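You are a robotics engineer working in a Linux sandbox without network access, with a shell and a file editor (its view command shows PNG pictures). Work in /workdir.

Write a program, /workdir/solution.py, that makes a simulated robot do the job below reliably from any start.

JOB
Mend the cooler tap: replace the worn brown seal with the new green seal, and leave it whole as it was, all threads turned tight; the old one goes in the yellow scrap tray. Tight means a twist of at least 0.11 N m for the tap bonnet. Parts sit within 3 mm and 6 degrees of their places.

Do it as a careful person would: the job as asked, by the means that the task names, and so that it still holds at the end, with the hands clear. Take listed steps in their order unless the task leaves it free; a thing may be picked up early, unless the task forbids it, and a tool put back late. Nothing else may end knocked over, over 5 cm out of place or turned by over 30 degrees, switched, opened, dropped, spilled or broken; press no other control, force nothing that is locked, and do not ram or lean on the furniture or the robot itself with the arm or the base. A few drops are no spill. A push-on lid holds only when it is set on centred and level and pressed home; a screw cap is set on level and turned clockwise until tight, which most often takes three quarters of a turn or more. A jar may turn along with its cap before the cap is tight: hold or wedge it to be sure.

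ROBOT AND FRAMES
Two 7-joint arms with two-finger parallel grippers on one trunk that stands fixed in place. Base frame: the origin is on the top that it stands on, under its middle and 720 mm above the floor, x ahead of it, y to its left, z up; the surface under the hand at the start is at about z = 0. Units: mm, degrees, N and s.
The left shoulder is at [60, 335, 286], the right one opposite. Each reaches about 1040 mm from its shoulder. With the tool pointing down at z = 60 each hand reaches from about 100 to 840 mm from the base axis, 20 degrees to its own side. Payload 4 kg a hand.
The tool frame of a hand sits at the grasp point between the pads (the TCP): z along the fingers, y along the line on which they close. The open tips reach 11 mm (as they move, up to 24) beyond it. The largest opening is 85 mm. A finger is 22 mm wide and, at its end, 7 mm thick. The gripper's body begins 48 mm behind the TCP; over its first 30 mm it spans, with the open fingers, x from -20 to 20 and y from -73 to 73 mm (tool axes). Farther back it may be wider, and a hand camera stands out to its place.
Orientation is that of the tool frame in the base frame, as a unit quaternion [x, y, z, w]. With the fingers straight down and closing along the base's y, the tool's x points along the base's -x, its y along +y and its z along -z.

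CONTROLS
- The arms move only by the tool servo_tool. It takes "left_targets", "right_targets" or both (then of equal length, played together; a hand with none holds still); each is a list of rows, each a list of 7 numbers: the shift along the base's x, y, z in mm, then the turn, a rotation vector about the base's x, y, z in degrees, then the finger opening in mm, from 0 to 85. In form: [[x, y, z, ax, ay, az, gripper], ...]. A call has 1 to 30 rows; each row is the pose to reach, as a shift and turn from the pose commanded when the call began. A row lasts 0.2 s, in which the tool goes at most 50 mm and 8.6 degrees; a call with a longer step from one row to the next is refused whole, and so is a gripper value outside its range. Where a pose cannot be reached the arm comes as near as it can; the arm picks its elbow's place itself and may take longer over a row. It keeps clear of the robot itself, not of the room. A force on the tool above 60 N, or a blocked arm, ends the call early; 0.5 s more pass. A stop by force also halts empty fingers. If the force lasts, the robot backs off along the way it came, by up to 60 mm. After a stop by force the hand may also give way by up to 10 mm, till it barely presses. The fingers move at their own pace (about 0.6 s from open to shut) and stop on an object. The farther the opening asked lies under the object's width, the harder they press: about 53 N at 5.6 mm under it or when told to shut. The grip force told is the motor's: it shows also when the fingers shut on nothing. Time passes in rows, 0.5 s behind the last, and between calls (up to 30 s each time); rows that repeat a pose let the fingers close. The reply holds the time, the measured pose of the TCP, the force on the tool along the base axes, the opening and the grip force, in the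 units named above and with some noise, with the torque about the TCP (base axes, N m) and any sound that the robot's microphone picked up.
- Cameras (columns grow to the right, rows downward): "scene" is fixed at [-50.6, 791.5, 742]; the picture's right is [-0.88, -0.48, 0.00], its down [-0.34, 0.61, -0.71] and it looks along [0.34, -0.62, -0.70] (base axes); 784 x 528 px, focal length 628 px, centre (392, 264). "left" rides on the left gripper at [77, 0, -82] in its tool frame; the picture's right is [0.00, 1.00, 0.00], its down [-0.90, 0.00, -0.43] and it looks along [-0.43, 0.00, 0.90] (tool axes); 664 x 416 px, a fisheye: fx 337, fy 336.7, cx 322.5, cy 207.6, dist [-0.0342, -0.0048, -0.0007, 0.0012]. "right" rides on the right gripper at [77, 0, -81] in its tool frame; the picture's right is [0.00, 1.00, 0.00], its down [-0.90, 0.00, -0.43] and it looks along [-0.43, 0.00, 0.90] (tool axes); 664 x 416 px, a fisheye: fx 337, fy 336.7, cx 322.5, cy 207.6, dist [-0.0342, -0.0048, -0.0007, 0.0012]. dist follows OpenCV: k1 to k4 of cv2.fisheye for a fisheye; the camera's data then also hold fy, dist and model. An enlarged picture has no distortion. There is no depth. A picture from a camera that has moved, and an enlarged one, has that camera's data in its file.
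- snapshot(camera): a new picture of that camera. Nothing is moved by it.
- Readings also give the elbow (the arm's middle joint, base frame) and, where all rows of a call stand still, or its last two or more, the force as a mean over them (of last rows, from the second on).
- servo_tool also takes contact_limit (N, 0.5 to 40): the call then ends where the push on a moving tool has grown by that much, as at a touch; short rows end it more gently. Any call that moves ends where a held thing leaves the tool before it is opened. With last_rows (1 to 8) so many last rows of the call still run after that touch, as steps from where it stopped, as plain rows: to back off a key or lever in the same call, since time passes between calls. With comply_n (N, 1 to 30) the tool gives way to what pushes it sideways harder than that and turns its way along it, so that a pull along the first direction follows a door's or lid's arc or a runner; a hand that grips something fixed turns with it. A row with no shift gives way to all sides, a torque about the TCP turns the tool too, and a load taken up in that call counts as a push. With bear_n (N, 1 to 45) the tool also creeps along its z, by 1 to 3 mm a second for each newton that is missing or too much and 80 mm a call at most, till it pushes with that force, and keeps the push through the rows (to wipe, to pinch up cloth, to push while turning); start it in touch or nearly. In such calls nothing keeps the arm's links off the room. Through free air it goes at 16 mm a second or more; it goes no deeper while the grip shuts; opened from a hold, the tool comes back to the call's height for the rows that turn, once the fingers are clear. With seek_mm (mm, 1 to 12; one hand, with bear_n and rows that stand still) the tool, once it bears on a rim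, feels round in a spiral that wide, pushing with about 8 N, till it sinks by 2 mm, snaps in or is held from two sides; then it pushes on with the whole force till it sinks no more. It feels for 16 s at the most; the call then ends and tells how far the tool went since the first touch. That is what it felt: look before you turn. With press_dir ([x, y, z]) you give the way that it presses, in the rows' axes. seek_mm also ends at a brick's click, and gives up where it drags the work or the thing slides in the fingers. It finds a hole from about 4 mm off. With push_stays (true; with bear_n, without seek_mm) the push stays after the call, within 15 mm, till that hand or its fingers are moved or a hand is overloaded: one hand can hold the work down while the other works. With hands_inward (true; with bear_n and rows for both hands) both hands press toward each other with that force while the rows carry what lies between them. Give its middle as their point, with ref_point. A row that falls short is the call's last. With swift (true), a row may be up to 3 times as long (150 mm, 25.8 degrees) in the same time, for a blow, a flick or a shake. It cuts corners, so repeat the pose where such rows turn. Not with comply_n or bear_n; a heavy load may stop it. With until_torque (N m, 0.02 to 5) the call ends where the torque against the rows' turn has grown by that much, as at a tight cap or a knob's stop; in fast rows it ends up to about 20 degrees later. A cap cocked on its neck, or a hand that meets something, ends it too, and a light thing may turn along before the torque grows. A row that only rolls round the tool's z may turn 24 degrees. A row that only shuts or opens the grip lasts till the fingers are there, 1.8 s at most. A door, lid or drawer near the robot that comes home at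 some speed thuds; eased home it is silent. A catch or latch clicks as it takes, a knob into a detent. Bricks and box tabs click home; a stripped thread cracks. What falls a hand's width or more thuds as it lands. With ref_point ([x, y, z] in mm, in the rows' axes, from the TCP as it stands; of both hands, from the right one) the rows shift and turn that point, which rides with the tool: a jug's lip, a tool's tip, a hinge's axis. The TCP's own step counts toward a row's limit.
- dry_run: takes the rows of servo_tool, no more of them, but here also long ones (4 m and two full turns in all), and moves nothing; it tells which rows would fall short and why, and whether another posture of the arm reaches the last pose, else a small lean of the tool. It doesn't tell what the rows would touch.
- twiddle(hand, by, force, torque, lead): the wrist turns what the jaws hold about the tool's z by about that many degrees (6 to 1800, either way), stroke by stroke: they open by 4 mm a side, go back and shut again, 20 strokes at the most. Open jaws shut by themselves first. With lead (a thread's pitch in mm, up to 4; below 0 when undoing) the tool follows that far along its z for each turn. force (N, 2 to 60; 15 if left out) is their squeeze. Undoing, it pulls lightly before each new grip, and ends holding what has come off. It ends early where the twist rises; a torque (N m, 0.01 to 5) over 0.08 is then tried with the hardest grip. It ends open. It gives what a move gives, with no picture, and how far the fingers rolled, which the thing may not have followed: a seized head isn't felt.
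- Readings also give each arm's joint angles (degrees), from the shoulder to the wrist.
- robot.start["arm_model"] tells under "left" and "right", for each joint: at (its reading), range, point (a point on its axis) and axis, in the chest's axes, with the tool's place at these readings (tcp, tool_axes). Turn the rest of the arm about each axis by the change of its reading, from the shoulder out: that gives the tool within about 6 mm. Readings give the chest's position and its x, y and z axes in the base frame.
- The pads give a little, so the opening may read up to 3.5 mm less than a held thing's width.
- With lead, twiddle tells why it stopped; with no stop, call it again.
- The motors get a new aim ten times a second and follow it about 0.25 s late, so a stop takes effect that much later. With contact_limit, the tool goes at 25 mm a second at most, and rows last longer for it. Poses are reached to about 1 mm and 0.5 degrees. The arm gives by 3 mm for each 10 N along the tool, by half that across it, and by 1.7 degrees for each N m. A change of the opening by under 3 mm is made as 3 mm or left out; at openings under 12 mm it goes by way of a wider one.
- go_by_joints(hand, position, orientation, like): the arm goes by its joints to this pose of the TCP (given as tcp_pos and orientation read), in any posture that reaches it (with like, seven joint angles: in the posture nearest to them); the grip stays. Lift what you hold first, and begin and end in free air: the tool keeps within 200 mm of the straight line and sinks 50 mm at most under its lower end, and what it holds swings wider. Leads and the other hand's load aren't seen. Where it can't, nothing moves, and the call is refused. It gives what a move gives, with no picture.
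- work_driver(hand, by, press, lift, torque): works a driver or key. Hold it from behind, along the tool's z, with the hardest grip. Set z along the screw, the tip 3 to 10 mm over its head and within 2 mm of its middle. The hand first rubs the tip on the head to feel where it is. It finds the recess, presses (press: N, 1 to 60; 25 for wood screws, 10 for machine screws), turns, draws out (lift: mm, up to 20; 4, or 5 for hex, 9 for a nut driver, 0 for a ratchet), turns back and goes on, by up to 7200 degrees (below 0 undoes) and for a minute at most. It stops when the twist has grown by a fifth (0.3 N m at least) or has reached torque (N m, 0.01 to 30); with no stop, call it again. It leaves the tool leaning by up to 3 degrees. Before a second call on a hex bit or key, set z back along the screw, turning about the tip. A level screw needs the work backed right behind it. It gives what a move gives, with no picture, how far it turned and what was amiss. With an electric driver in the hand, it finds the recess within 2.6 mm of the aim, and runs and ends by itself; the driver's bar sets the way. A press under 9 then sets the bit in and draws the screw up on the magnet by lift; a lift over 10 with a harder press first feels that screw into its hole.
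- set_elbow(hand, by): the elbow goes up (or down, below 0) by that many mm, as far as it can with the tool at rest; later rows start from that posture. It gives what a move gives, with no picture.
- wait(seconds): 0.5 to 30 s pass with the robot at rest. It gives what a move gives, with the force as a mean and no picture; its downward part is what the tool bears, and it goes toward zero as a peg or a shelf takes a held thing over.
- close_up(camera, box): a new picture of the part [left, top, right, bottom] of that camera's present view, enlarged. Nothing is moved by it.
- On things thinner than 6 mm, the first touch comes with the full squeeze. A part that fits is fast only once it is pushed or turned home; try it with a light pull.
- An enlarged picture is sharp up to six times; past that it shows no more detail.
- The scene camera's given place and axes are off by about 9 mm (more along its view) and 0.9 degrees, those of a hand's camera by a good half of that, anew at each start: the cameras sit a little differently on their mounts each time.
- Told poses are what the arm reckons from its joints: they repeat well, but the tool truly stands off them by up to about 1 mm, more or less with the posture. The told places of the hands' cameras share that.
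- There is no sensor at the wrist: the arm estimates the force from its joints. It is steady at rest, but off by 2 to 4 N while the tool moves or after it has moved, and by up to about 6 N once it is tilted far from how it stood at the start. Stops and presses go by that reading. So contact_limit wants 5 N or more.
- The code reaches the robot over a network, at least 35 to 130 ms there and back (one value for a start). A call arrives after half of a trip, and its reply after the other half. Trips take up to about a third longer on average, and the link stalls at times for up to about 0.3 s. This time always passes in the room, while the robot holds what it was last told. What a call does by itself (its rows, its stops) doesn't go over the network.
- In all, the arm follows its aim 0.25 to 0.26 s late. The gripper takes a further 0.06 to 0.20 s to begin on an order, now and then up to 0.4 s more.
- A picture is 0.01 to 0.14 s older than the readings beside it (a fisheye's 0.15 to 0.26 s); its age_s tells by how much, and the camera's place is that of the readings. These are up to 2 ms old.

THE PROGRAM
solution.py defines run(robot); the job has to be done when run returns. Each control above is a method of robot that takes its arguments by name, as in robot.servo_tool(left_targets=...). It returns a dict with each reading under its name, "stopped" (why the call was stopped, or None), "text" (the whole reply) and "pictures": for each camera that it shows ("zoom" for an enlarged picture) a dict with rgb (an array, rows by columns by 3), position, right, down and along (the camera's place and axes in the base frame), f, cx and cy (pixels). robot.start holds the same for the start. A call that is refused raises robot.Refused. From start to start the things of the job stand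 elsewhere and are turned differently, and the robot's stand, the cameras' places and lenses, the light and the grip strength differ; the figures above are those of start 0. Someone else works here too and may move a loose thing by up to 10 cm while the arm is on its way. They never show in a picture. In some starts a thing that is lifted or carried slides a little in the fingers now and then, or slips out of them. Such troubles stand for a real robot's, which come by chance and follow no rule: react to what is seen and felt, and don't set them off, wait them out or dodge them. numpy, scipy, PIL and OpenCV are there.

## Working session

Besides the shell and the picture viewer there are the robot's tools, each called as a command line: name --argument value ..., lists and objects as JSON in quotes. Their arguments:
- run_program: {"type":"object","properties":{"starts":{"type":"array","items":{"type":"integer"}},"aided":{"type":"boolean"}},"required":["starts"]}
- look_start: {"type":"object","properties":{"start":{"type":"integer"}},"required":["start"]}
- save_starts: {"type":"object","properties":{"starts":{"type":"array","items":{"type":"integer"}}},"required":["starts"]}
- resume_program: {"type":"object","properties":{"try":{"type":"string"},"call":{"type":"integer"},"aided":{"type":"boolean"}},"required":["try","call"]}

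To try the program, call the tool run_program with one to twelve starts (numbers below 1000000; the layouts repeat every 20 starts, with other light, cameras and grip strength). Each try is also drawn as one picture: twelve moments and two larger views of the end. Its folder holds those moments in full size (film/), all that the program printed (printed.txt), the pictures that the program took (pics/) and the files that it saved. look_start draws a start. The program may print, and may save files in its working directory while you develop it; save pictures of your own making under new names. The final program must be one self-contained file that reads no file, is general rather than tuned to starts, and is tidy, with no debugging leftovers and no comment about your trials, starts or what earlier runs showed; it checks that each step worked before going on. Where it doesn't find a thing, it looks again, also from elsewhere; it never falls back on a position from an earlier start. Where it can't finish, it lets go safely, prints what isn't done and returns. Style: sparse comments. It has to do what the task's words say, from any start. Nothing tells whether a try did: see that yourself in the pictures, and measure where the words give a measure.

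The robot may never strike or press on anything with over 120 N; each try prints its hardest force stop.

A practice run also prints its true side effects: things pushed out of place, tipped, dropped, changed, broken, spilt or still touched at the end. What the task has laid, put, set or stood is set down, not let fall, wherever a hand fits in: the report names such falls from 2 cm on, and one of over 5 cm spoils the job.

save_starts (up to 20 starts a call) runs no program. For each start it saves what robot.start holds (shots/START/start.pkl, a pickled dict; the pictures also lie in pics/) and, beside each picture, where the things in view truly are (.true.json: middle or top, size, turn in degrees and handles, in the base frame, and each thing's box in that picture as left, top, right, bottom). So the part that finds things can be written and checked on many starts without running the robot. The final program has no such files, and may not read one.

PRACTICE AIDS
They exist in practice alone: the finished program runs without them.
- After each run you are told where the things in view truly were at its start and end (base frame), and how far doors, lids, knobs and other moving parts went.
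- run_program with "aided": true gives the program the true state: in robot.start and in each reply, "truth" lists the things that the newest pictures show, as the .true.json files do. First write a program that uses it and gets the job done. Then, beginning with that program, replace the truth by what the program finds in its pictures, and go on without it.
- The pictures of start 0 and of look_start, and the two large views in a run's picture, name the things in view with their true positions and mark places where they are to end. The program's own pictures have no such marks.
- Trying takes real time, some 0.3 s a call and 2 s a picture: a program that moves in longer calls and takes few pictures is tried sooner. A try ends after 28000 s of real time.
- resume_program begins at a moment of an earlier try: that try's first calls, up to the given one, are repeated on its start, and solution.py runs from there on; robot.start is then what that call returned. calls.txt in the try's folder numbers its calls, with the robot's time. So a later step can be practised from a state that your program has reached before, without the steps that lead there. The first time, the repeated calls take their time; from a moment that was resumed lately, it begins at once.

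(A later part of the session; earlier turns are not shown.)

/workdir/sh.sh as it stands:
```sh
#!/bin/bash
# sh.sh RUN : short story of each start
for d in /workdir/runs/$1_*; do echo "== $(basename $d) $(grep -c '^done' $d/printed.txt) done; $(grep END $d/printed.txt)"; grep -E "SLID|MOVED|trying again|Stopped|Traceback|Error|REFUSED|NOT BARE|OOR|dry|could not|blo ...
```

run_program --starts '[0,3,4,5,6,7,8,9,10,14,15,19]' --aided true

```text
start 0: the program ran to its end; ended at 544 s after 355 calls; force stops 0; side effects: none; picture: runs/014_start0/film.png
truly, at the start (base frame, mm): new green seal middle [195.0, 512.0, 31.0], turned -97.0 degrees; tap bonnet middle [238.0, 300.0, 69.0], turned -90.0 degrees; blue tap paddle middle [217.0, 300.0, 97.0], turned -90.0 degrees; yellow scrap tray inside top [258.0, 80.0, 4.0], turned -90.0 degrees; cooler tap leaflet middle [434.0, 402.0, 133.0], turned -84.0 degrees; yellow scrap tray middle [258.0, 80.0, 13.0], turned -90.0 degrees; thing middle [429.0, -221.0, 43.0], turned 180.0 degrees; thing middle [428.0, 821.0, 42.0], turned 180.0 degrees
truly, at the end (base frame, mm): new green seal middle [238.0, 300.0, 71.0], turned -66.0 degrees; tap bonnet middle [238.0, 300.0, 69.0], turned 9.0 degrees; blue tap paddle middle [217.0, 300.0, 97.0], turned -91.0 degrees; worn brown seal middle [258.0, 81.0, 35.0], turned -106.0 degrees; yellow scrap tray inside top [258.0, 80.0, 4.0], turned -90.0 degrees; yellow scrap tray middle [258.0, 80.0, 13.0], turned -90.0 degrees

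start 3: the program ran to its end; ended at 538 s after 366 calls; force stops 0; side effects: none; picture: runs/014_start3/film.png
truly, at the start (base frame, mm): new green seal middle [175.0, 21.0, 31.0], turned 116.0 degrees; tap bonnet middle [350.0, -62.0, 69.0], turned 0.0 degrees; blue tap paddle middle [350.0, -83.0, 97.0], turned 0.0 degrees; yellow scrap tray inside top [570.0, -42.0, 4.0], turned 0.0 degrees; cooler tap leaflet middle [433.0, 213.0, 133.0], turned -15.0 degrees; yellow scrap tray middle [570.0, -42.0, 13.0], turned 0.0 degrees
truly, at the end (base frame, mm): new green seal middle [350.0, -62.0, 71.0], turned 59.0 degrees; tap bonnet middle [350.0, -62.0, 69.0], turned -2.0 degrees; blue tap paddle middle [350.0, -83.0, 97.0], turned -1.0 degrees; worn brown seal middle [570.0, -43.0, 35.0], turned -16.0 degrees; yellow scrap tray inside top [570.0, -42.0, 4.0], turned 0.0 degrees

start 4: the program ran to its end; ended at 542 s after 353 calls; force stops 0; side effects: none; picture: runs/014_start4/film.png
truly, at the start (base frame, mm): new green seal middle [162.0, 453.0, 31.0], turned 162.0 degrees; tap bonnet middle [238.0, 300.0, 69.0], turned -90.0 degrees; blue tap paddle middle [217.0, 300.0, 97.0], turned -90.0 degrees; yellow scrap tray inside top [258.0, 80.0, 4.0], turned -90.0 degrees; cooler tap leaflet middle [436.0, 397.0, 133.0], turned -94.0 degrees; thing middle [428.0, 821.0, 42.0], turned 180.0 degrees; yellow scrap tray middle [258.0, 80.0, 13.0], turned -90.0 degrees; thing middle [606.0, 822.0, 43.0], turned 180.0 degrees; thing middle [429.0, -221.0, 43.0], turned 180.0 degrees
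truly, at the end (base frame, mm): new green seal middle [239.0, 300.0, 71.0], turned 91.0 degrees; tap bonnet middle [238.0, 300.0, 69.0], turned -20.0 degrees; blue tap paddle middle [217.0, 300.0, 97.0], turned -90.0 degrees; worn brown seal middle [259.0, 81.0, 35.0], turned -107.0 degrees; yellow scrap tray inside top [258.0, 80.0, 4.0], turned -90.0 degrees; yellow scrap tray middle [258.0, 80.0, 13.0], turned -90.0 degrees

start 5: the program ran to its end; ended at 541 s after 353 calls; force stops 0; side effects: none; picture: runs/014_start5/film.png
truly, at the start (base frame, mm): new green seal middle [206.0, 414.0, 31.0], turned 152.0 degrees; tap bonnet middle [288.0, 300.0, 69.0], turned -90.0 degrees; blue tap paddle middle [267.0, 300.0, 97.0], turned -90.0 degrees; yellow scrap tray inside top [308.0, 80.0, 4.0], turned -90.0 degrees; cooler tap leaflet middle [526.0, 396.0, 133.0], turned -72.0 degrees; yellow scrap tray middle [308.0, 80.0, 13.0], turned -90.0 degrees; thing middle [479.0, -221.0, 43.0], turned 180.0 degrees
truly, at the end (base frame, mm): new green seal middle [288.0, 300.0, 71.0], turned 104.0 degrees; tap bonnet middle [288.0, 300.0, 69.0], turned -15.0 degrees; blue tap paddle middle [267.0, 300.0, 97.0], turned -90.0 degrees; worn brown seal middle [308.0, 81.0, 35.0], turned -104.0 degrees; yellow scrap tray inside top [308.0, 80.0, 4.0], turned -90.0 degrees; yellow scrap tray middle [308.0, 80.0, 13.0], turned -90.0 degrees

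start 6: the program ran to its end; ended at 541 s after 355 calls; force stops 0; side effects: none; picture: runs/014_start6/film.png
truly, at the start (base frame, mm): new green seal middle [406.0, 329.0, 31.0], turned 110.0 degrees; tap bonnet middle [288.0, 300.0, 69.0], turned -90.0 degrees; blue tap paddle middle [267.0, 300.0, 97.0], turned -90.0 degrees; yellow scrap tray inside top [308.0, 80.0, 4.0], turned -90.0 degrees; yellow scrap tray middle [308.0, 80.0, 13.0], turned -90.0 degrees; cooler tap leaflet middle [567.0, 337.0, 133.0], turned -93.0 degrees; thing middle [479.0, -221.0, 43.0], turned 180.0 degrees; thing middle [478.0, 821.0, 42.0], turned 180.0 degrees
truly, at the end (base frame, mm): new green seal middle [288.0, 300.0, 71.0], turned 154.0 degrees; tap bonnet middle [288.0, 300.0, 69.0], turned 2.0 degrees; blue tap paddle middle [267.0, 300.0, 97.0], turned -90.0 degrees; worn brown seal middle [307.0, 80.0, 35.0], turned -107.0 degrees; yellow scrap tray inside top [308.0, 80.0, 4.0], turned -90.0 degrees; yellow scrap tray middle [308.0, 80.0, 13.0], turned -90.0 degrees

start 7: the program ran to its end; ended at 436 s after 287 calls; force stops 0; side effects: none; picture: runs/014_start7/film.png
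truly, at the start (base frame, mm): new green seal middle [391.0, -167.0, 31.0], turned -125.0 degrees; tap bonnet middle [238.0, -350.0, 69.0], turned -90.0 degrees; blue tap paddle middle [217.0, -350.0, 97.0], turned -90.0 degrees; yellow scrap tray inside top [258.0, -570.0, 4.0], turned -90.0 degrees; thing middle [606.0, 172.0, 43.0], turned -180.0 degrees; thing middle [428.0, 171.0, 42.0], turned 180.0 degrees; cooler tap leaflet middle [529.0, -280.0, 133.0], turned -91.0 degrees; yellow scrap tray middle [258.0, -570.0, 13.0], turned -90.0 degrees
truly, at the end (base frame, mm): new green seal middle [238.0, -349.0, 71.0], turned -141.0 degrees; tap spring middle [237.0, -350.0, 70.0], turned -93.0 degrees; tap bonnet middle [60.0, -141.0, 17.0], turned -39.0 degrees; blue tap paddle middle [259.0, -200.0, 10.0], turned -89.0 degrees; worn brown seal middle [257.0, -570.0, 35.0], turned -136.0 degrees; yellow scrap tray inside top [258.0, -570.0, 4.0], turned -90.0 degrees; thing middle [428.0, 171.0, 42.0], turned 180.0 degrees

start 8: the program ran to its end; ended at 579 s after 378 calls; force stops 0; side effects: none; picture: runs/014_start8/film.png
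truly, at the start (base frame, mm): new green seal middle [99.0, 215.0, 31.0], turned 94.0 degrees; tap bonnet middle [288.0, 300.0, 69.0], turned -90.0 degrees; blue tap paddle middle [267.0, 300.0, 97.0], turned -90.0 degrees; yellow scrap tray inside top [308.0, 80.0, 4.0], turned -90.0 degrees; yellow scrap tray middle [308.0, 80.0, 13.0], turned -90.0 degrees; cooler tap leaflet middle [577.0, 367.0, 133.0], turned -106.0 degrees; thing middle [479.0, -221.0, 43.0], turned 180.0 degrees
truly, at the end (base frame, mm): new green seal middle [289.0, 299.0, 71.0], turned 165.0 degrees; tap bonnet middle [288.0, 300.0, 69.0], turned 2.0 degrees; blue tap paddle middle [267.0, 300.0, 97.0], turned -91.0 degrees; worn brown seal middle [308.0, 80.0, 35.0], turned -104.0 degrees; yellow scrap tray inside top [308.0, 80.0, 4.0], turned -90.0 degrees; yellow scrap tray middle [308.0, 80.0, 13.0], turned -90.0 degrees

start 9: the program ran to its end; ended at 764 s after 626 calls; force stops 3, the hardest at 77 N; side effects: ct bins left/x5 was pushed out of place; picture: runs/014_start9/film.png
truly, at the start (base frame, mm): new green seal middle [196.0, 195.0, 31.0], turned -30.0 degrees; tap bonnet middle [188.0, 0.0, 69.0], turned -90.0 degrees; blue tap paddle middle [167.0, 0.0, 97.0], turned -90.0 degrees; yellow scrap tray inside top [208.0, -220.0, 4.0], turned -90.0 degrees; cooler tap leaflet middle [526.0, -112.0, 133.0], turned -93.0 degrees; yellow scrap tray middle [208.0, -220.0, 13.0], turned -90.0 degrees; thing middle [379.0, -521.0, 43.0], turned 180.0 degrees
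truly, at the end (base frame, mm): new green seal middle [187.0, -1.0, 71.0], turned -13.0 degrees; tap spring middle [186.0, -3.0, 71.0], turned 76.0 degrees; tap bonnet middle [561.0, 299.0, 17.0], turned -50.0 degrees; blue tap paddle middle [322.0, 89.0, 10.0], turned -61.0 degrees; worn brown seal middle [207.0, -220.0, 35.0], turned -90.0 degrees; yellow scrap tray inside top [208.0, -220.0, 4.0], turned -90.0 degrees; thing middle [565.0, 198.0, 39.0], turned 179.0 degrees; cooler tap leaflet middle [526.0, -112.0, 133.0], turned -93.0 degrees

start 10: the program ran to its end; ended at 510 s after 329 calls; force stops 0; side effects: none; picture: runs/014_start10/film.png
truly, at the start (base frame, mm): new green seal middle [225.0, 11.0, 31.0], turned 110.0 degrees; tap bonnet middle [288.0, -200.0, 69.0], turned -90.0 degrees; blue tap paddle middle [267.0, -200.0, 97.0], turned -90.0 degrees; yellow scrap tray inside top [183.0, -132.0, 4.0], turned 67.0 degrees; cooler tap leaflet middle [509.0, -128.0, 133.0], turned -73.0 degrees; thing middle [479.0, -721.0, 43.0], turned 180.0 degrees; thing middle [655.0, -719.0, 44.0], turned 180.0 degrees
truly, at the end (base frame, mm): tap bonnet middle [288.0, -200.0, 69.0], turned 8.0 degrees; blue tap paddle middle [267.0, -200.0, 97.0], turned -90.0 degrees; worn brown seal middle [183.0, -133.0, 35.0], turned -104.0 degrees; yellow scrap tray inside top [183.0, -132.0, 4.0], turned 67.0 degrees; cooler tap leaflet middle [509.0, -128.0, 133.0], turned -73.0 degrees

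start 14: the program ran to its end; ended at 1180 s after 955 calls; force stops 0; side effects: none; picture: runs/014_start14/film.png
truly, at the start (base frame, mm): new green seal middle [119.0, 276.0, 31.0], turned -124.0 degrees; tap bonnet middle [238.0, 300.0, 69.0], turned -90.0 degrees; blue tap paddle middle [217.0, 300.0, 97.0], turned -90.0 degrees; yellow scrap tray inside top [258.0, 80.0, 4.0], turned -90.0 degrees; yellow scrap tray middle [258.0, 80.0, 13.0], turned -90.0 degrees; cooler tap leaflet middle [498.0, 284.0, 133.0], turned -108.0 degrees; thing middle [429.0, -221.0, 43.0], turned 180.0 degrees; thing middle [428.0, 821.0, 42.0], turned 180.0 degrees; thing middle [605.0, -219.0, 44.0], turned 180.0 degrees
truly, at the end (base frame, mm): new green seal middle [41.0, 239.0, 31.0], turned -141.0 degrees; tap spring middle [340.0, -41.0, 12.0], turned -115.0 degrees; tap bonnet middle [179.0, -40.0, 17.0], turned -24.0 degrees; blue tap paddle middle [119.0, 155.0, 10.0], turned -75.0 degrees; worn brown seal middle [257.0, 81.0, 35.0], turned -104.0 degrees; yellow scrap tray inside top [258.0, 80.0, 4.0], turned -90.0 degrees; yellow scrap tray middle [258.0, 80.0, 13.0], turned -90.0 degrees

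start 15: the program ran to its end; ended at 472 s after 297 calls; force stops 0; side effects: none; picture: runs/014_start15/film.png
truly, at the start (base frame, mm): new green seal middle [172.0, 206.0, 31.0], turned 148.0 degrees; tap bonnet middle [288.0, 300.0, 69.0], turned -90.0 degrees; blue tap paddle middle [267.0, 300.0, 97.0], turned -90.0 degrees; yellow scrap tray inside top [308.0, 80.0, 4.0], turned -90.0 degrees; yellow scrap tray middle [308.0, 80.0, 13.0], turned -90.0 degrees; thing middle [479.0, -221.0, 43.0], turned 180.0 degrees; cooler tap leaflet middle [534.0, 385.0, 133.0], turned -77.0 degrees; thing middle [655.0, -219.0, 44.0], turned 180.0 degrees
truly, at the end (base frame, mm): new green seal middle [288.0, 300.0, 71.0], turned -137.0 degrees; tap spring middle [290.0, 300.0, 70.0], turned -81.0 degrees; tap bonnet middle [288.0, 300.0, 69.0], turned 2.0 degrees; blue tap paddle middle [337.0, 174.0, 15.0], turned 179.0 degrees; worn brown seal middle [309.0, 78.0, 35.0], turned -107.0 degrees; yellow scrap tray inside top [308.0, 77.0, 4.0], turned -91.0 degrees; yellow scrap tray middle [308.0, 77.0, 13.0], turned -91.0 degrees

start 19: the program ran to its end; ended at 1177 s after 930 calls; force stops 0; side effects: none; picture: runs/014_start19/film.png
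truly, at the start (base frame, mm): new green seal middle [343.0, 461.0, 31.0], turned -41.0 degrees; tap bonnet middle [288.0, 300.0, 69.0], turned -90.0 degrees; blue tap paddle middle [267.0, 300.0, 97.0], turned -90.0 degrees; yellow scrap tray inside top [308.0, 80.0, 4.0], turned -90.0 degrees; cooler tap leaflet middle [596.0, 259.0, 133.0], turned -92.0 degrees; yellow scrap tray middle [308.0, 80.0, 13.0], turned -90.0 degrees; thing middle [479.0, -221.0, 43.0], turned 180.0 degrees
truly, at the end (base frame, mm): new green seal middle [162.0, 260.0, 31.0], turned -17.0 degrees; tap spring middle [381.0, -38.0, 12.0], turned -115.0 degrees; tap bonnet middle [221.0, -20.0, 17.0], turned -14.0 degrees; blue tap paddle middle [160.0, 156.0, 10.0], turned -76.0 degrees; worn brown seal middle [309.0, 80.0, 35.0], turned -105.0 degrees; yellow scrap tray inside top [308.0, 80.0, 4.0], turned -90.0 degrees; yellow scrap tray middle [308.0, 80.0, 13.0], turned -90.0 degrees
```

```bash
cd /workdir && ./sh.sh 014 220 14
```

```text
== 014_start0 9 done; [  544 #355] END real 881
[  532 #345] SLID blue tap paddle [-20.6   0.3  16.9   0. ] [-20.9  -0.   13.5   0. ] at [237.8, 300.0, 110.7]
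== 014_start10 9 done; [  510 #329] END real 804
[  498 #319] SLID blue tap paddle [-22.   -0.6  16.6   1. ] [-21.6  -0.2  14.1   0. ] at [288.5, -200.4, 111.2]
== 014_start14 5 done; [ 1180 #955] END real 1744
the new seal could not be righted; trying again
the new seal could not be righted; trying again
the new seal could not be righted; trying again
the new seal could not be righted; trying again
the new seal could not be righted; trying again
the new seal could not be righted; trying again
the new seal could not be righted; trying again
Stopped: the new seal could not be righted. Not done: put the new seal in, put the spring in, screw the bonnet tight, press the paddle on.
== 014_start15 8 done; [  472 #297] END real 757
[   74 #50] SLID blue tap paddle [-21.5   0.   16.5   0. ] [-23.7   3.6 132.   90. ] at [360.9, 172.9, 147.0]
a part slipped out of the fingers; trying again
Stopped: the paddle lies where no hand can take it. Not done: press the paddle on.
== 014_start19 5 done; [ 1177 #930] END real 1760
the new seal could not be righted; trying again
the new seal could not be righted; trying again
the new seal could not be righted; trying again
the new seal could not be righted; trying again
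the new seal could not be righted; trying again
the new seal could not be righted; trying again
the new seal could not be righted; trying again
Stopped: the new seal could not be righted. Not done: put the new seal in, put the spring in, screw the bonnet tight, press the paddle on.
== 014_start3 9 done; [  538 #366] END real 897
[  444 #291] MOVED blue tap paddle [333.0, -219.0, 10.0] [341.0, -300.0, 10.0] tilt 0 yaw -18.0
== 014_start4 9 done; [  542 #353] END real 883
[  350 #235] SLID tap spring [-1.3  0.1 21.5  0. ] [-0.9  0.2 18.7  0. ] at [238.9, 299.0, 149.7]
[  529 #342] SLID blue tap paddle [-21.7   0.1  16.    1. ] [-22.3  -0.4  13.5   0. ] at [239.3, 300.0, 110.5]
== 014_start5 9 done; [  541 #353] END real 865
[  525 #340] SLID blue tap paddle [-21.2   0.2  16.4   0. ] [-21.5  -0.4  13.8   0. ] at [288.4, 299.7, 110.9]
== 014_start6 9 done; [  541 #355] END real 874
== 014_start7 7 done; [  436 #287] END real 674
[  228 #138] SLID worn brown seal [ 0.7  0.1 23.8  0. ] [ 0.5 -0.5 23.2 25. ] at [233.8, -471.2, 228.8]
[  234 #142] SLID worn brown seal [ 0.5 -0.5 23.2 25. ] [ 1.4 -0.2 23.8  0. ] at [380.2, -278.9, 154.8]
Stopped: the bonnet lies where no hand can take it. Not done: screw the bonnet tight, press the paddle on.
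== 014_start8 9 done; [  579 #378] END real 933
a part slipped out of the fingers; trying again
[  562 #365] SLID blue tap paddle [-22.1  -0.6  15.8   0. ] [-22.3  -0.6  13.4   0. ] at [289.2, 299.5, 110.5]
== 014_start9 7 done; [  764 #626] END real 1253
[  322 #229] MOVED tap spring [321.0, -102.0, 12.0] [345.0, -165.0, 12.0] tilt 0 yaw -84.0
[  390 #290] SLID tap bonnet [-0.3 -0.1 13.   1. ] [-0.4  0.5  7.9  0. ] at [187.6, 0.8, 149.9]
the fingers missed the bonnet; trying again
[  450 #324] MOVED tap bonnet [341.0, 202.0, 26.0] [340.0, 219.0, 20.0] tilt 90 yaw -17.0
[  494 #361] servo_tool {} left [571.5, 326.1, 66.3] F [0.6, 2.4, 1.0] Tz -0.05 w 38.4 [-44  69 -30  78 -30  68 133] stopped in row 5 (left hand): the arm was blocked (hand on something outside)  
the left arm was stopped: stopped in row 5 (left hand): the arm was blocked (hand on something outside); the commanded pose is now the measured one; trying again
[  501 #367] SLID tap bonnet [ 7.5 -0.1 20.5  0. ] [ 9.9 -0.8 19.5  0. ] at [578.3, 340.6, 92.1]
the left arm was stopped: stopped in row 4 (left hand): the force on the tool passed its limit at 63 N (the readings are from after the stop); the commanded pose is now the measured one; trying again
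the left arm was stopped: stopped in row 4 (left hand): the force on the tool passed its limit at 60 N (the readings are from after the stop); the commanded pose is now the measured one; trying again
the left arm was stopped: stopped in row 4 (left hand): the force on the tool passed its limit at 77 N (the readings are from after the stop); the commanded pose is now the measured one; trying again
[  520 #382] SLID tap bonnet [ 9.9 -0.8 19.5  0. ] [10.6 -0.6 15.1  0. ] at [560.5, 399.2, 71.8]
[  526 #387] MOVED tap bonnet [560.0, 304.0, 26.0] [556.0, 319.0, 20.0] tilt 90 yaw -179.0
the bonnet does not stay where it is seen; trying again
the bonnet does not stay where it is seen; trying again
```

```bash
cd /workdir && cut -c1-210 runs/014_start7/printed.txt | head -80
```

```text
[   12 #4] go_by_joints {} right [522.4, -481.3, 657.0] F [-0.5, 0.7, -1.6] Tz -0.2 w 85.2 [-16   4   2  50   0  85   0]   
[   15 #5] go_by_joints {} right [489.3, -470.3, 1082.4] F [-4.0, -1.1, 1.8] Tz 0.38 w 85.2 [-15   2   4  24   0  46   0]   
[   23 #6] go_by_joints {} left [402.3, 85.4, 430.6] F [-0.7, 0.0, 0.9] Tz 0.0 w 85.2 [36 15  2 66  0 99  0]   
[   49 #30] calibrate [ 320. -240.    0.] 6 [-0.65, 2.09, 8.46, 0.27, -0.21, -0.17] [83.7 88.3 85.3]
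[   54 #35] fit find_tap HEAD p [ 237.6 -349.5    0. ] yaw -179.8 up 1.0 score 0.56 err [-0.4  0.5 -0. ] -90.0 0 cpu 1.1 log 0
done: find the tap
[   65 #43] fit measure_axis HEAD p [ 238.1 -350.5    0. ] yaw 179.4 up 1.0 score 0.5 err [ 0.1 -0.5 -0. ] -90.0 0 cpu 0.3 log 1
[   77 #52] servo_tool {} left [237.9, -349.6, 124.2] F [-0.7, 0.3, -1.1] Tz 0.34 w 20.0 [ 76  67   7  25  -6  88 -73]  pop 
[   86 #59] servo_tool {'contact_limit': 7} left [280.0, -199.8, 25.9] F [-0.5, 0.2, 1.8] Tz -0.1 w 20.0 [ 70  53   5  78  -5  49 -64] stopped in row 9 (left hand): TOUCH  
[   89 #61] set_down [''] -> True [ 279.7 -199.4  126.1] 68 0
done: pull the paddle
[   93 #66] fit measure_axis BONNET p [ 237.2 -349.1   52.3] yaw 179.4 up 1.0 score 0.42 err [-0.8  0.9  0.4] -90.0 0 cpu 0.1 log 2
[   93 #66] strokes [] -> (-110.0, 130.0) [ 238.  -350.6  149.7] 0 0
[  149 #86] servo_tool {'contact_limit': 7} left [238.7, -348.8, 90.6] F [2.7, -3.8, 0.8] Tz -0.02 w 38.8 [  84   70   38   31  -35   85 -120] stopped in row 3 (left hand): TOUCH  
[  176 #101] servo_tool {'contact_limit': 7} left [60.2, -140.7, 30.9] F [-0.6, -0.3, 3.0] Tz -0.09 w 38.8 [100  43  15 102 -16  37 -61] stopped in row 8 (left hand): TOUCH  
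[  179 #103] set_down [''] -> True [  59.4 -141.2  131.2] 75 0
done: unscrew the bonnet
[  190 #111] fit measure_axis RIM p [ 237.7 -349.5    0. ] yaw 179.4 up 1.0 score 0.41 err [-0.3  0.5 -7. ] -90.0 0 cpu 0.2 log 3
[  208 #122] servo_tool {'contact_limit': 7} left [159.8, 20.7, 34.0] F [-0.7, -0.2, 2.9] Tz 0.04 w 14.4 [ 74  32   3 129  -5  19   8] stopped in row 8 (left hand): TOUCH  
[  210 #124] set_down [''] -> True [160.6  20.2 134. ] -3 0
done: take the spring out
[  215 #129] fit measure_axis RIM p [ 237.5 -349.3    0. ] yaw 179.4 up 1.0 score 0.39 err [-0.5  0.7 -7. ] -90.0 0 cpu 0.2 log 4
[  228 #138] SLID worn brown seal [ 0.7  0.1 23.8  0. ] [ 0.5 -0.5 23.2 25. ] at [233.8, -471.2, 228.8]
[  229 #140] fit find_tray TRAY p [ 258.5 -570.8    0. ] yaw 90.1 up 1.0 score 0.67 err [ 0.5 -0.8 -0.5] -90.0 0 cpu 1.8 log 5
[  229 #140] set_down [''] -> False [ 233.9 -471.1  228.6] 3 25
[  234 #142] SLID worn brown seal [ 0.5 -0.5 23.2 25. ] [ 1.4 -0.2 23.8  0. ] at [380.2, -278.9, 154.8]
[  239 #146] servo_tool {'contact_limit': 7} left [380.5, -279.8, 54.2] F [-1.0, 0.3, 2.0] Tz -0.08 w 5.6 [64 67  6 40 -6 74  1] stopped in row 10 (left hand): TOUCH  
[  242 #148] set_down [''] -> True [ 379.9 -279.3  154. ] 2 0
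[  246 #152] fit find_tray TRAY p [ 258.7 -570.9    0. ] yaw 89.9 up 1.0 score 0.62 err [ 0.7 -0.9 -0.5] -90.0 0 cpu 1.8 log 6
[  254 #155] go_by_joints {} left [456.6, 47.8, 657.0] F [-0.8, 0.4, 0.3] Tz -0.25 w 32.0 [35  4  0 50  0 85  0]   
[  257 #156] go_by_joints {} left [428.4, 67.9, 1081.9] F [0.3, 1.7, 0.6] Tz -0.57 w 32.0 [34  2 -2 26  0 44  0]   
[  260 #157] go_by_joints {} right [522.6, -481.5, 656.4] F [-1.4, 0.1, 1.4] Tz 0.11 w 85.2 [-15   4   4  50  -1  85   0]   
[  261 #158] go_by_joints {} right [459.4, -460.4, 429.8] F [1.4, -1.3, -0.4] Tz 0.1 w 85.2 [-18  15   1  66   0  99   0]   
[  289 #183] calibrate [ 120. -640.    0.] 6 [3.04, -6.12, -5.97, 0.31, 0.25, -0.17] [78.  81.6 79.9]
[  301 #190] fit recognise SEAL p [ 381.1 -280.5    0. ] yaw -1.6 up 1.0 score 0.55 err [ 0.1  0.5 -0.5] -76.0 0 cpu 0.6 log 7
[  304 #194] fit recognise SEAL p [ 381.2 -280.5    0. ] yaw -3.6 up 1.0 score 0.54 err [ 0.2  0.5 -0.5] -76.0 0 cpu 0.7 log 8
[  316 #201] pick ['worn seal', '', '', ''] -> True [ 380.9 -280.6  154.2] 51 0
[  320 #205] fit find_tray TRAY p [ 256.9 -569.5    0. ] yaw 89.9 up 1.0 score 0.65 err [-1.1  0.5 -0.5] -90.0 0 cpu 1.9 log 9
[  328 #209] servo_tool {'contact_limit': 7} right [257.4, -570.4, 57.9] F [-1.4, 0.6, 1.0] Tz 0.09 w 5.6 [-54  28  -4 130   5  22  46] stopped in row 9 (right hand): TOUCH  
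[  331 #211] set_down [''] -> True [ 257.8 -569.6  158. ] 50 0
[  333 #215] fit find_tray TRAY p [ 257.5 -569.3    0. ] yaw 89.9 up 1.0 score 0.65 err [-0.5  0.7 -0.5] -90.0 0 cpu 2.1 log 10
[  333 #216] fit recognise SEAL p [ 256.7 -569.7    4. ] yaw -2.4 up 1.0 score 0.57 err [-0.3  0.3 -0.5] -136.0 0 cpu 0.7 log 11
done: scrap the worn seal
[  342 #219] go_by_joints {} right [522.9, -481.7, 656.6] F [-1.8, -0.1, -1.4] Tz -0.05 w 32.0 [-18   4   0  50   0  85   0]   
[  345 #220] go_by_joints {} right [489.4, -470.4, 1082.2] F [-2.1, -1.8, 0.7] Tz 0.19 w 32.0 [-17   2   2  24   0  46   0]   
[  347 #221] go_by_joints {} left [456.3, 47.6, 656.4] F [0.0, 0.1, 0.5] Tz -0.22 w 32.0 [32  4 -4 50  0 85  0]   
[  349 #222] go_by_joints {} left [402.2, 85.8, 430.7] F [0.4, -1.0, 1.4] Tz -0.12 w 32.0 [35 15 -1 66  0 99  0]   
[  354 #228] fit recognise SEAL p [ 391.  -166.9    0. ] yaw 4.8 up 1.0 score 0.62 err [ 0.   0.1 -0.5] -125.0 0 cpu 0.9 log 12
[  357 #232] fit recognise SEAL p [ 390.9 -166.9    0. ] yaw 1.6 up 1.0 score 0.59 err [-0.1  0.1 -0.5] -125.0 0 cpu 0.8 log 13
[  366 #236] pick ['new seal', '', ''] -> True [ 390.8 -167.5  153.5] -4 0
[  376 #241] servo_tool {'contact_limit': 7} left [237.8, -348.2, 94.8] F [-0.6, -0.4, 2.8] Tz -0.16 w 5.6 [ 73  68 -10  31   9  82  -3] stopped in row 16 (left hand): TOUCH  
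[  376 #241] insert ['new seal'] -> [ 238.1 -348.4   94.7] [ 237.8 -348.2   94.8] 0 0
[  384 #251] fit on_axis STEM p [ 238.  -349.1   41.1] yaw 179.4 up 1.0 score 0.53 err [-0.  -0.1  0.6] -140.0 0 cpu 0.2 log 14
done: put the new seal in
[  390 #257] fit recognise SPRING p [160.1  19.9   0. ] yaw -2.8 up 1.0 score 0.6 err [ 0.1  0.9 -0. ] -92.0 0 cpu 0.4 log 15
[  393 #261] fit recognise SPRING p [159.9  19.9   0. ] yaw -2.4 up 1.0 score 0.61 err [-0.1  0.9 -0. ] -92.0 0 cpu 0.5 log 16
[  401 #265] pick ['spring', '', ''] -> True [159.6  19.5 134.1] -3 0
[  420 #276] servo_tool {'contact_limit': 7} left [237.0, -349.7, 89.8] F [-0.8, -1.5, 5.1] Tz 0.08 w 14.4 [ 73  69 -11  29  10  82  -3] stopped in row 25 (left hand): TOUCH  
[  420 #276] insert ['spring'] -> [ 237.6 -348.7   92. ] [ 237.  -349.7   89.8] 1 0
[  427 #284] fit on_axis SPRING p [ 236.8 -349.4   57.6] yaw 179.4 up 1.0 score 0.54 err [-0.2  0.6 -0.4] -93.0 0 cpu 0.3 log 17
done: put the spring in
[  427 #284] pick ['bonnet', '', ''] -> False [ 237.8 -348.5  149.9] 1 0
[  427 #284] pick ['bonnet', '', '', ''] -> False [ 237.8 -348.5  149.9] 1 0
Stopped: the bonnet lies where no hand can take it. Not done: screw the bonnet tight, press the paddle on.
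[  436 #287] END real 674
                                                                                                                                                                                                                  
```

```bash
cd /workdir && awk '/done: scrap/,0' runs/014_start14/printed.txt | cut -c1-200 | head -24; echo; awk '/done: scrap/,0' runs/014_start19/printed.txt | cut -c1-200 | head -24
```

```text
done: scrap the worn seal
[  241 #155] pick ['new seal', '', ''] -> False [258.   80.3 189.9] -4 0
[  252 #161] fit recognise SEAL p [118.  277.1   0. ] yaw -1.2 up 1.0 score 0.57 err [-1.   1.1 -0.5] -124.0 0 cpu 0.8 log 8
[  255 #165] fit recognise SEAL p [117.1 277.4   0. ] yaw 4.0 up 1.0 score 0.55 err [-1.9  1.4 -0.5] -124.0 0 cpu 0.7 log 9
[  266 #171] pick ['new seal', '', '', ''] -> True [158.4 254.  141.8] -111 -30
[  273 #177] servo_tool {'contact_limit': 7} right [42.2, 237.0, 51.9] F [-1.1, -0.4, 0.3] Tz 0.01 w 5.6 [ 81  45   4 103 -64  31 -67] stopped in row 9 (right hand): TOUCH  
[  276 #179] set_down [''] -> True [ 78.2 201.1 138.6] -133 -30
[  276 #179] pick ['new seal', '', ''] -> False [ 78.2 201.1 138.6] -133 -30
[  280 #185] fit recognise SEAL p [ 39.1 239.6   0. ] yaw 5.4 up 1.0 score 0.54 err [-0.9  1.6 -0.5] -140.0 0 cpu 0.6 log 10
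[  283 #189] fit recognise SEAL p [ 39.1 239.5   0. ] yaw -0.6 up 1.0 score 0.51 err [-0.9  1.5 -0.5] -140.0 0 cpu 0.5 log 11
[  294 #196] pick ['new seal', '', '', ''] -> True [ 72.  205.7 141.3] -134 -30
[  301 #202] servo_tool {'contact_limit': 7} right [42.4, 238.2, 53.3] F [-0.6, 0.4, 0.7] Tz -0.02 w 5.6 [ 81  45   4 102 -64  32 -68] stopped in row 9 (right hand): TOUCH  
[  304 #204] set_down [''] -> True [ 78.1 202.3 139.9] -133 -30
[  304 #204] pick ['new seal', '', ''] -> False [ 78.1 202.3 139.9] -133 -30
[  306 #208] fit recognise SEAL p [ 40.  240.8   0. ] yaw 5.2 up 1.0 score 0.54 err [-1.   1.8 -0.5] -141.0 0 cpu 0.9 log 12
[  309 #212] fit recognise SEAL p [ 40.  240.4   0. ] yaw -5.0 up 1.0 score 0.51 err [-1.   1.4 -0.5] -141.0 0 cpu 0.7 log 13
[  320 #218] pick ['new seal', '', '', ''] -> True [ 74.  207.1 141.6] -133 -30
[  326 #224] servo_tool {'contact_limit': 7} right [42.4, 237.0, 52.1] F [-0.2, -0.1, 1.3] Tz 0.07 w 5.6 [ 81  45   4 103 -64  30 -68] stopped in row 8 (right hand): TOUCH  
[  330 #226] set_down [''] -> True [ 78.  201.4 138.1] -133 -30
[  330 #226] pick ['new seal', '', ''] -> False [ 78.  201.4 138.1] -133 -30
[  333 #232] fit recognise SEAL p [ 39.8 239.8   0. ] yaw 0.2 up 1.0 score 0.54 err [-1.2  1.8 -0.5] -141.0 0 cpu 0.9 log 14
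[  337 #236] fit recognise SEAL p [ 39.6 239.6   0. ] yaw -6.2 up 1.0 score 0.51 err [-1.4  1.6 -0.5] -141.0 0 cpu 0.8 log 15
[  349 #243] pick ['new seal', '', '', ''] -> True [ 72.8 206.6 141.9] -133 -30
[  355 #249] servo_tool {'contact_limit': 7} right [43.6, 237.4, 52.4] F [0.1, -0.9, 1.0] Tz 0.09 w 5.6 [ 81  45   4 102 -64  31 -68] stopped in row 9 (right hand): TOUCH  

done: scrap the worn seal
[  239 #148] pick ['new seal', '', ''] -> False [308.   79.4 189.6] 1 0
[  247 #154] fit recognise SEAL p [342.7 460.7   0. ] yaw 1.2 up 1.0 score 0.67 err [-0.3 -0.3 -0.5] -41.0 0 cpu 0.8 log 8
[  250 #158] fit recognise SEAL p [342.8 460.2   0. ] yaw 4.0 up 1.0 score 0.66 err [-0.2 -0.8 -0.5] -41.0 0 cpu 0.6 log 9
[  262 #165] pick ['new seal', '', '', ''] -> True [330.5 415.1 141.3] 5 30
[  270 #171] servo_tool {'contact_limit': 7} right [160.4, 255.6, 53.6] F [-1.3, -1.6, 1.4] Tz -0.24 w 5.5 [ 58  47 -22 104 -10   6  45] stopped in row 8 (right hand): TOUCH  
[  273 #173] set_down [''] -> True [173.6 206.5 140.1] 27 30
[  273 #173] pick ['new seal', '', ''] -> False [173.6 206.5 140.1] 27 30
[  280 #179] fit recognise SEAL p [158.4 259.8   0. ] yaw -1.0 up 1.0 score 0.6 err [-1.6 -0.2 -0.5] -11.0 0 cpu 0.6 log 10
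[  283 #183] fit recognise SEAL p [158.2 259.9   0. ] yaw 0.0 up 1.0 score 0.6 err [-1.8 -0.1 -0.5] -11.0 0 cpu 0.7 log 11
[  295 #190] pick ['new seal', '', '', ''] -> True [183.  259.6 150.8] -78 -15
[  302 #196] servo_tool {'contact_limit': 7} right [161.8, 261.1, 53.6] F [-0.1, -0.4, 1.8] Tz -0.03 w 5.5 [ 82  57  20  66 -33  68 -55] stopped in row 9 (right hand): TOUCH  
[  305 #198] set_down [''] -> True [188.  261.4 150.3] -77 -15
[  305 #198] pick ['new seal', '', ''] -> False [188.  261.4 150.3] -77 -15
[  309 #204] fit recognise SEAL p [160.5 260.9   0. ] yaw -1.6 up 1.0 score 0.6 err [-1.5 -0.1 -0.5] -11.0 0 cpu 0.8 log 12
[  312 #208] fit recognise SEAL p [160.3 261.    0. ] yaw -2.0 up 1.0 score 0.59 err [-1.7  0.  -0.5] -11.0 0 cpu 0.8 log 13
[  321 #212] pick ['new seal', '', '', ''] -> True [184.3 261.6 151.3] -78 -15
[  328 #218] servo_tool {'contact_limit': 7} right [162.8, 260.0, 53.9] F [0.2, 0.0, 1.9] Tz -0.02 w 5.5 [ 82  57  20  66 -33  68 -55] stopped in row 9 (right hand): TOUCH  
[  330 #220] set_down [''] -> True [188.6 260.1 150. ] -77 -15
[  330 #220] pick ['new seal', '', ''] -> False [188.6 260.1 150. ] -77 -15
[  333 #224] fit recognise SEAL p [161.  259.8   0. ] yaw -0.4 up 1.0 score 0.6 err [-1.  -0.2 -0.5] -11.0 0 cpu 1.0 log 14
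[  336 #228] fit recognise SEAL p [161. 260.   0.] yaw -2.6 up 1.0 score 0.59 err [-1.   0.  -0.5] -11.0 0 cpu 0.8 log 15
[  347 #234] pick ['new seal', '', '', ''] -> True [185.4 259.2 151. ] -78 -15
[  354 #240] servo_tool {'contact_limit': 7} right [161.9, 260.0, 54.0] F [0.1, -0.2, 1.3] Tz 0.04 w 5.5 [ 82  57  19  66 -33  68 -55] stopped in row 9 (right hand): TOUCH  
```

```bash
cd /workdir && awk '/done: put the spring in/,0' runs/014_start9/printed.txt | cut -c1-220 | head -60
```

```text
done: put the spring in
[  374 #279] fit recognise BONNET p [340.1 199.9   0. ] yaw 2.0 up 1.0 score 0.54 err [ 0.1 -0.1  0.1] 44.0 0 cpu 0.7 log 19
[  377 #283] fit recognise BONNET p [340.2 199.9   0. ] yaw -1.0 up 1.0 score 0.46 err [ 0.2 -0.1  0.1] 44.0 0 cpu 0.6 log 20
[  387 #288] pick ['bonnet', '', ''] -> True [340.3 199.8 130. ] -5 0
[  390 #290] SLID tap bonnet [-0.3 -0.1 13.   1. ] [-0.4  0.5  7.9  0. ] at [187.6, 0.8, 149.9]
[  404 #299] servo_tool {'contact_limit': 7} left [187.7, 0.7, 89.5] F [1.5, 1.4, 0.3] Tz 0.34 w 37.6 [ 59  27 -13 121  10  33  -4] stopped in row 23 (left hand): TOUCH  
[  404 #299] insert ['bonnet', ''] -> [188.2   0.9  91.3] [187.7   0.7  89.5] -6 0
[  405 #300] strokes [] -> (-110.0, 130.0) [187.7   0.7  89.4] -6 0
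the fingers missed the bonnet; trying again
[  422 #309] strokes [] -> (-110.0, 130.0) [188.    0.8 150.1] -6 0
[  449 #323] servo_tool {'contact_limit': 7} left [339.9, 199.7, 29.4] F [0.1, -0.5, 0.6] Tz 0.17 w 38.0 [ 38  33  17 133 -30  18 -69] stopped in row 9 (left hand): TOUCH  
[  450 #324] MOVED tap bonnet [341.0, 202.0, 26.0] [340.0, 219.0, 20.0] tilt 90 yaw -17.0
[  452 #325] set_down [''] -> True [339.6 199.7 129.2] 100 0
[  455 #331] fit recognise BONNET p [357.4 210.7  19.4] yaw 164.0 up 0.0 score 0.3 err [ 1.9 -4.6 -0.6] -17.0 90 cpu 0.7 log 21
[  460 #338] fit recognise BONNET p [334.5 202.3  19.4] yaw 73.2 up 0.0 score 0.36 err [ 0.4 -1.3 -0.6] -17.0 90 cpu 0.8 log 22
[  460 #338] search ['bonnet'] -> None [339.3 199.9 220. ] 85 0
[  466 #344] fit recognise BONNET p [333.7 201.4  19.4] yaw 73.2 up 0.0 score 0.44 err [-0.4 -2.1 -0.6] -17.0 90 cpu 0.7 log 23
[  469 #348] fit recognise BONNET p [334.1 200.8  19.4] yaw 73.4 up 0.0 score 0.43 err [ 0.  -2.7 -0.6] -17.0 90 cpu 0.7 log 24
[  481 #355] pick ['bonnet', '', ''] -> True [350.6 256.7 132.8] 87 -25
[  494 #361] servo_tool {} left [571.5, 326.1, 66.3] F [0.6, 2.4, 1.0] Tz -0.05 w 38.4 [-44  69 -30  78 -30  68 133] stopped in row 5 (left hand): the arm was blocked (hand on something outside)  
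the left arm was stopped: stopped in row 5 (left hand): the arm was blocked (hand on something outside); the commanded pose is now the measured one; trying again
[  501 #367] SLID tap bonnet [ 7.5 -0.1 20.5  0. ] [ 9.9 -0.8 19.5  0. ] at [578.3, 340.6, 92.1]
[  501 #367] servo_tool {} left [578.3, 340.6, 92.1] F [2.6, -0.2, 0.4] Tz -0.27 w 38.0 [-46  73 -30  73 -33  77 135] stopped in row 4 (left hand): the force on the tool passed its limit at 63 N (the readings are from af
the left arm was stopped: stopped in row 4 (left hand): the force on the tool passed its limit at 63 N (the readings are from after the stop); the commanded pose is now the measured one; trying again
[  508 #373] servo_tool {} left [564.8, 339.5, 53.3] F [1.0, 0.4, -0.3] Tz -0.17 w 38.0 [-43  71 -28  75 -29  71 134] stopped in row 4 (left hand): the force on the tool passed its limit at 60 N (the readings are from af
the left arm was stopped: stopped in row 4 (left hand): the force on the tool passed its limit at 60 N (the readings are from after the stop); the commanded pose is now the measured one; trying again
[  515 #379] servo_tool {} left [567.0, 354.0, 78.3] F [1.4, 3.9, 1.3] Tz -0.14 w 38.0 [-44  70 -28  72 -29  77 132] stopped in row 4 (left hand): the force on the tool passed its limit at 77 N (the readings are from aft
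the left arm was stopped: stopped in row 4 (left hand): the force on the tool passed its limit at 77 N (the readings are from after the stop); the commanded pose is now the measured one; trying again
[  520 #382] SLID tap bonnet [ 9.9 -0.8 19.5  0. ] [10.6 -0.6 15.1  0. ] at [560.5, 399.2, 71.8]
[  525 #386] servo_tool {'contact_limit': 7} left [559.7, 321.8, 22.1] F [2.3, 1.3, 0.1] Tz -0.18 w 37.6 [-43  76 -28  75 -29  70 136] stopped in row 8 (left hand): TOUCH  
[  526 #387] MOVED tap bonnet [560.0, 304.0, 26.0] [556.0, 319.0, 20.0] tilt 90 yaw -179.0
[  528 #388] set_down [''] -> True [559.6 412.3  65.2] -99 65
[  533 #394] fit recognise BONNET p [556.  336.5  19.4] yaw -88.8 up 0.0 score 0.44 err [ 0.4  0.4 -0.6] -179.0 90 cpu 0.7 log 25
[  539 #401] fit recognise BONNET p [554.2 336.9  19.4] yaw -74.4 up 0.0 score 0.11 err [ 2.8  1.4 -0.6] -179.0 90 cpu 0.6 log 26
[  545 #408] fit recognise BONNET p [556.7 302.4  19.4] yaw 91.0 up 0.0 score 0.35 err [ 0.4  0.5 -0.6] -179.0 90 cpu 0.8 log 27
[  545 #408] search ['bonnet'] -> None [556.3 336.4 220.2] -76 0
[  556 #415] fit recognise BONNET p [557.2 300.7  19.4] yaw 92.4 up 0.0 score 0.53 err [ 0.5 -1.1 -0.6] -179.0 90 cpu 0.7 log 28
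[  558 #419] fit recognise BONNET p [557.5 300.6  19.4] yaw 92.2 up 0.0 score 0.52 err [ 0.8 -1.3 -0.6] -179.0 90 cpu 0.7 log 29
[  566 #423] pick ['bonnet', '', ''] -> True [555.5 358.6 132.4] 89 -25
[  582 #430] servo_tool {'contact_limit': 7} left [560.8, 321.9, 19.4] F [2.9, 2.9, 1.1] Tz -0.24 w 38.0 [-44  77 -30  74 -27  70 135] stopped in row 9 (left hand): TOUCH  
[  585 #432] set_down [''] -> True [560.6 412.   61.2] -100 65
[  590 #438] fit recognise BONNET p [578.8 318.1  19.4] yaw -179.0 up 0.0 score 0.21 err [ 0.6 18.8  2.4] -50.0 0 cpu 0.8 log 30
[  595 #445] fit recognise BONNET p [560.9 300.    0. ] yaw 0.4 up 1.0 score 0.25 err [-0.1  1.   0.1] -50.0 0 cpu 0.8 log 31
[  595 #446] fit recognise BONNET p [644.5 449.1  19.4] yaw -175.6 up 0.0 score 0.1 err [ 66.4 148.8   2.4] -50.0 0 cpu 0.4 log 32
[  601 #451] fit recognise BONNET p [560.8 300.    0. ] yaw -2.0 up 1.0 score 0.47 err [-0.2  1.   0.1] -50.0 0 cpu 0.7 log 33
[  601 #451] search ['bonnet'] -> None [570.6 303.7 219.7] -147 0
[  608 #457] fit recognise BONNET p [559.5 302.   34.3] yaw 0.8 up -1.0 score 0.16 err [-1.5  3.   0.2] -50.0 0 cpu 0.7 log 34
[  612 #464] fit recognise BONNET p [561.  302.5  34.3] yaw 0.2 up -1.0 score 0.29 err [-0.   3.5  0.2] -50.0 0 cpu 0.7 log 35
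[  618 #469] fit recognise BONNET p [560.9 300.2   0. ] yaw -7.6 up 1.0 score 0.48 err [-0.1  1.2  0.1] -50.0 0 cpu 0.7 log 36
[  618 #469] search ['bonnet'] -> None [571.7 304.1 219.6] -147 0
[  624 #475] fit recognise BONNET p [557.9 324.6  19.4] yaw -87.2 up 0.0 score 0.15 err [-2.3  8.4  2.4] -50.0 0 cpu 0.4 log 37
[  629 #482] fit recognise BONNET p [560.8 302.6  34.3] yaw -3.2 up -1.0 score 0.29 err [-0.2  3.6  0.2] -50.0 0 cpu 0.6 log 38
[  629 #483] fit recognise BONNET p [646.7 448.6  19.4] yaw 178.2 up 0.0 score 0.09 err [ 68.6 150.2   2.4] -50.0 0 cpu 0.3 log 39
[  634 #488] fit recognise BONNET p [561.3 300.    0. ] yaw 3.8 up 1.0 score 0.46 err [0.3 1.  0.1] -50.0 0 cpu 0.5 log 40
[  634 #488] search ['bonnet'] -> None [571.2 303.6 220.5] -147 0
[  640 #494] fit recognise BONNET p [559.5 301.7  34.3] yaw 0.8 up -1.0 score 0.16 err [-1.5  2.7  0.2] -50.0 0 cpu 0.5 log 41
[  645 #501] fit recognise BONNET p [561.1 299.9   0. ] yaw -3.8 up 1.0 score 0.24 err [0.1 0.9 0.1] -50.0 0 cpu 0.7 log 42
[  645 #502] fit recognise BONNET p [646.6 448.6  19.4] yaw 178.4 up 0.0 score 0.1 err [ 68.5 150.1   2.4] -50.0 0 cpu 0.4 log 43
[  645 #503] fit recognise BONNET p [405.7 369.8  19.4] yaw 110.0 up 0.0 score 0.01 err [-161.2   86.9    2.4] -50.0 0 cpu 0.6 log 44
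[  645 #504] fit recognise BONNET p [385.3 357.7  19.4] yaw -122.2 up 0.0 score 0.02 err [-184.8   44.2    2.4] -50.0 0 cpu 0.8 log 45
```

```bash
cd /workdir && ls runs/014_start9/pics | head -20; ls runs/014_start9/pics | wc -l; cat mont.py; cat ex/lg.py; grep -n -B3 -A12 "slipped" runs/014_start8/printed.txt | cut -c1-200
```

```text
000_left.json
000_left.png
000_right.json
000_right.png
000_scene.json
000_scene.png
003_scene.json
003_scene.png
012_left.json
012_left.png
017_left.json
017_left.png
021_left.json
021_left.png
026_left.json
026_left.png
032_left.json
032_left.png
037_left.json
037_left.png
322
import sys
from PIL import Image, ImageDraw
out,cols,w=sys.argv[1],int(sys.argv[2]),int(sys.argv[3]); fs=sys.argv[4:]
ims=[Image.open(f).convert('RGB') for f in fs]
ims=[i.resize((w,int(i.height*w/i.width)),Image.LANCZOS) for i in ims]
h=max(i.height for i in ims)
W=Image.new('RGB',(w*cols,h*((len(ims)+cols-1)//cols)))
for k,i in enumerate(ims):
    ImageDraw.Draw(i).text((3,3),'/'.join(fs[k].split('/')[-3:]),fill=(255,0,0))
    W.paste(i,((k%cols)*w,(k//cols)*h))
W.save(out)
import sys,pickle,glob,time; sys.path.insert(0,'/workdir')
import core
from core import *
np.set_printoptions(suppress=True,precision=1,linewidth=200)
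_L={}
def log(run):
    if run not in _L: _L.clear(); _L[run]=pickle.load(open(glob.glob(f'/workdir/runs/{run}/log.pkl')[0],'rb'))
    return _L[run]
def view(e):
    c=e['cam']; pic=dict(rgb=cv2.imdecode(e['jpg'],1),position=c['p'],right=c['R'][:,0],down=c['R'][:,1],along=c['R'][:,2],f=c['focal'][0],fy=c['focal'][1],cx=c['centre'][0]+.5,cy=c['centre'][1]+.5,dist=c['dist'],model='fisheye' if c['dist'] is not None else None)
    return View(pic,grey=c['grey'],hand=Body(hand_shape(e['hand'][2]),*e['hand'][:2]))
def others(e): return [Body(getattr(core,n),p,R) for n,p,R in e['others']]
def draw(v,bodies,oth=(),txt='',size=490,col=(0,0,255),crop=None):
    im=(v.rgb-3).astype(np.uint8)[...,::-1].copy()
    if crop is not None:
        c=v.project(np.array(crop[0],float)); h=v.focal[0]*crop[1]/length(crop[0]-v.p); o=c-h; k=size/(2*h)
    else: o=np.zeros(2); k=size/max(v.size)
    im=cv2.warpAffine(im,np.array([[k,0,-k*o[0]],[0,k,-k*o[1]]]),(size,size),flags=cv2.INTER_LINEAR)
    for b in bodies:
        P=b.world(b.shape.edges(b.local(v.p),1.5)[0]); ok=v.shows(P)
        for q in oth: ok&=~q.hides(P,v.p)
        for u in (v.project(P[ok])-o)*k: cv2.circle(im,tuple(np.round(u*16).astype(int)),12,col,-1,cv2.LINE_AA,4)
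    cv2.putText(im,txt,(3,14),0,.5,(0,255,255),1); return im
def sheet(ims,cols=4,out='m0.png'):
    while len(ims)%cols: ims.append(ims[0]*0)
    cv2.imwrite(out,np.vstack([np.hstack(ims[i:i+cols]) for i in range(0,len(ims),cols)]))
if __name__=='__main__':
    ims=[]
    for a in sys.argv[1:]:
        run,idx=a.split(':')
        for i in map(int,idx.split(',')):
            e=log(run)[i]; b=Body(getattr(core,e['shape']),*e['body']); h=b.shape.hull
            ims.append(draw(view(e),[b],others(e),f"{run} {i} {e['fn']} {e['shape']} {e['score']:.2f}",crop=(b.world((h.min(0)+h.max(0))/2),48) if e['shape']!='TRAY' else None))
    sheet(ims)
60-[  503 #321] fit recognise PADDLE p [179.9 140.1   0. ] yaw -164.8 up 1.0 score 0.69 err [ 0.9 -1.4 -0.4] -75.0 0 cpu 1.8 log 19
61-[  507 #325] fit recognise PADDLE p [180.2 140.3   0. ] yaw -165.2 up 1.0 score 0.68 err [ 1.2 -1.  -0.5] -75.0 0 cpu 1.0 log 20
62-[  515 #329] servo_tool {} right [180.3, 140.3, 105.9] F [0.1, 1.2, -1.5] Tz -0.14 w 0.0 [ 74  37  -2  95   2  49 -62] stopped in row 6 (right hand): the held thing left the tool  
63:a part slipped out of the fingers; trying again
64-[  523 #338] fit recognise PADDLE p [191.8 141.7   0. ] yaw -162.0 up 1.0 score 0.69 err [ 0.  -0.8 -0.4] -72.0 0 cpu 1.0 log 21
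65-[  523 #338] search ['paddle'] -> None [180.5 139.7 220. ] -61 0
66-[  528 #344] fit recognise PADDLE p [192.2 141.9   0. ] yaw -162.2 up 1.0 score 0.69 err [ 0.5 -0.4 -0.5] -72.0 0 cpu 1.2 log 22
67-[  532 #348] fit recognise PADDLE p [192.5 142.1   0. ] yaw -161.8 up 1.0 score 0.67 err [ 0.8 -0.4 -0.5] -72.0 0 cpu 0.8 log 23
68-[  540 #352] pick ['paddle', '', ''] -> True [192.1 142.4 126.8] -56 0
69-[  556 #363] servo_tool {'contact_limit': 7} right [289.1, 299.1, 113.6] F [0.7, 0.8, 0.3] Tz 0.07 w 20.0 [ 71  60   2  44  -2  76 -69] stopped in row 11 (right hand): TOUCH  
70-[  556 #363] insert ['paddle'] -> [289.1 298.7 113.1] [289.1 299.1 113.6] -70 0
71-[  562 #365] SLID blue tap paddle [-22.1  -0.6  15.8   0. ] [-22.3  -0.6  13.4   0. ] at [289.2, 299.5, 110.5]
72-[  562 #365] servo_tool {'contact_limit': 40} right [289.2, 299.5, 110.5] F [-5.2, -16.5, 44.5] Tz 0.18 w 20.0 [ 71  60   2  45  -2  75 -69]  snap 
73-[  571 #375] fit on_axis PADDLE p [289.1 299.3  86.8] yaw 179.2 up 1.0 score 0.66 err [ 1.4 -0.4 -0.7] -91.0 0 cpu 1.5 log 24
74-done: press the paddle on
75-[  579 #378] END real 933
```

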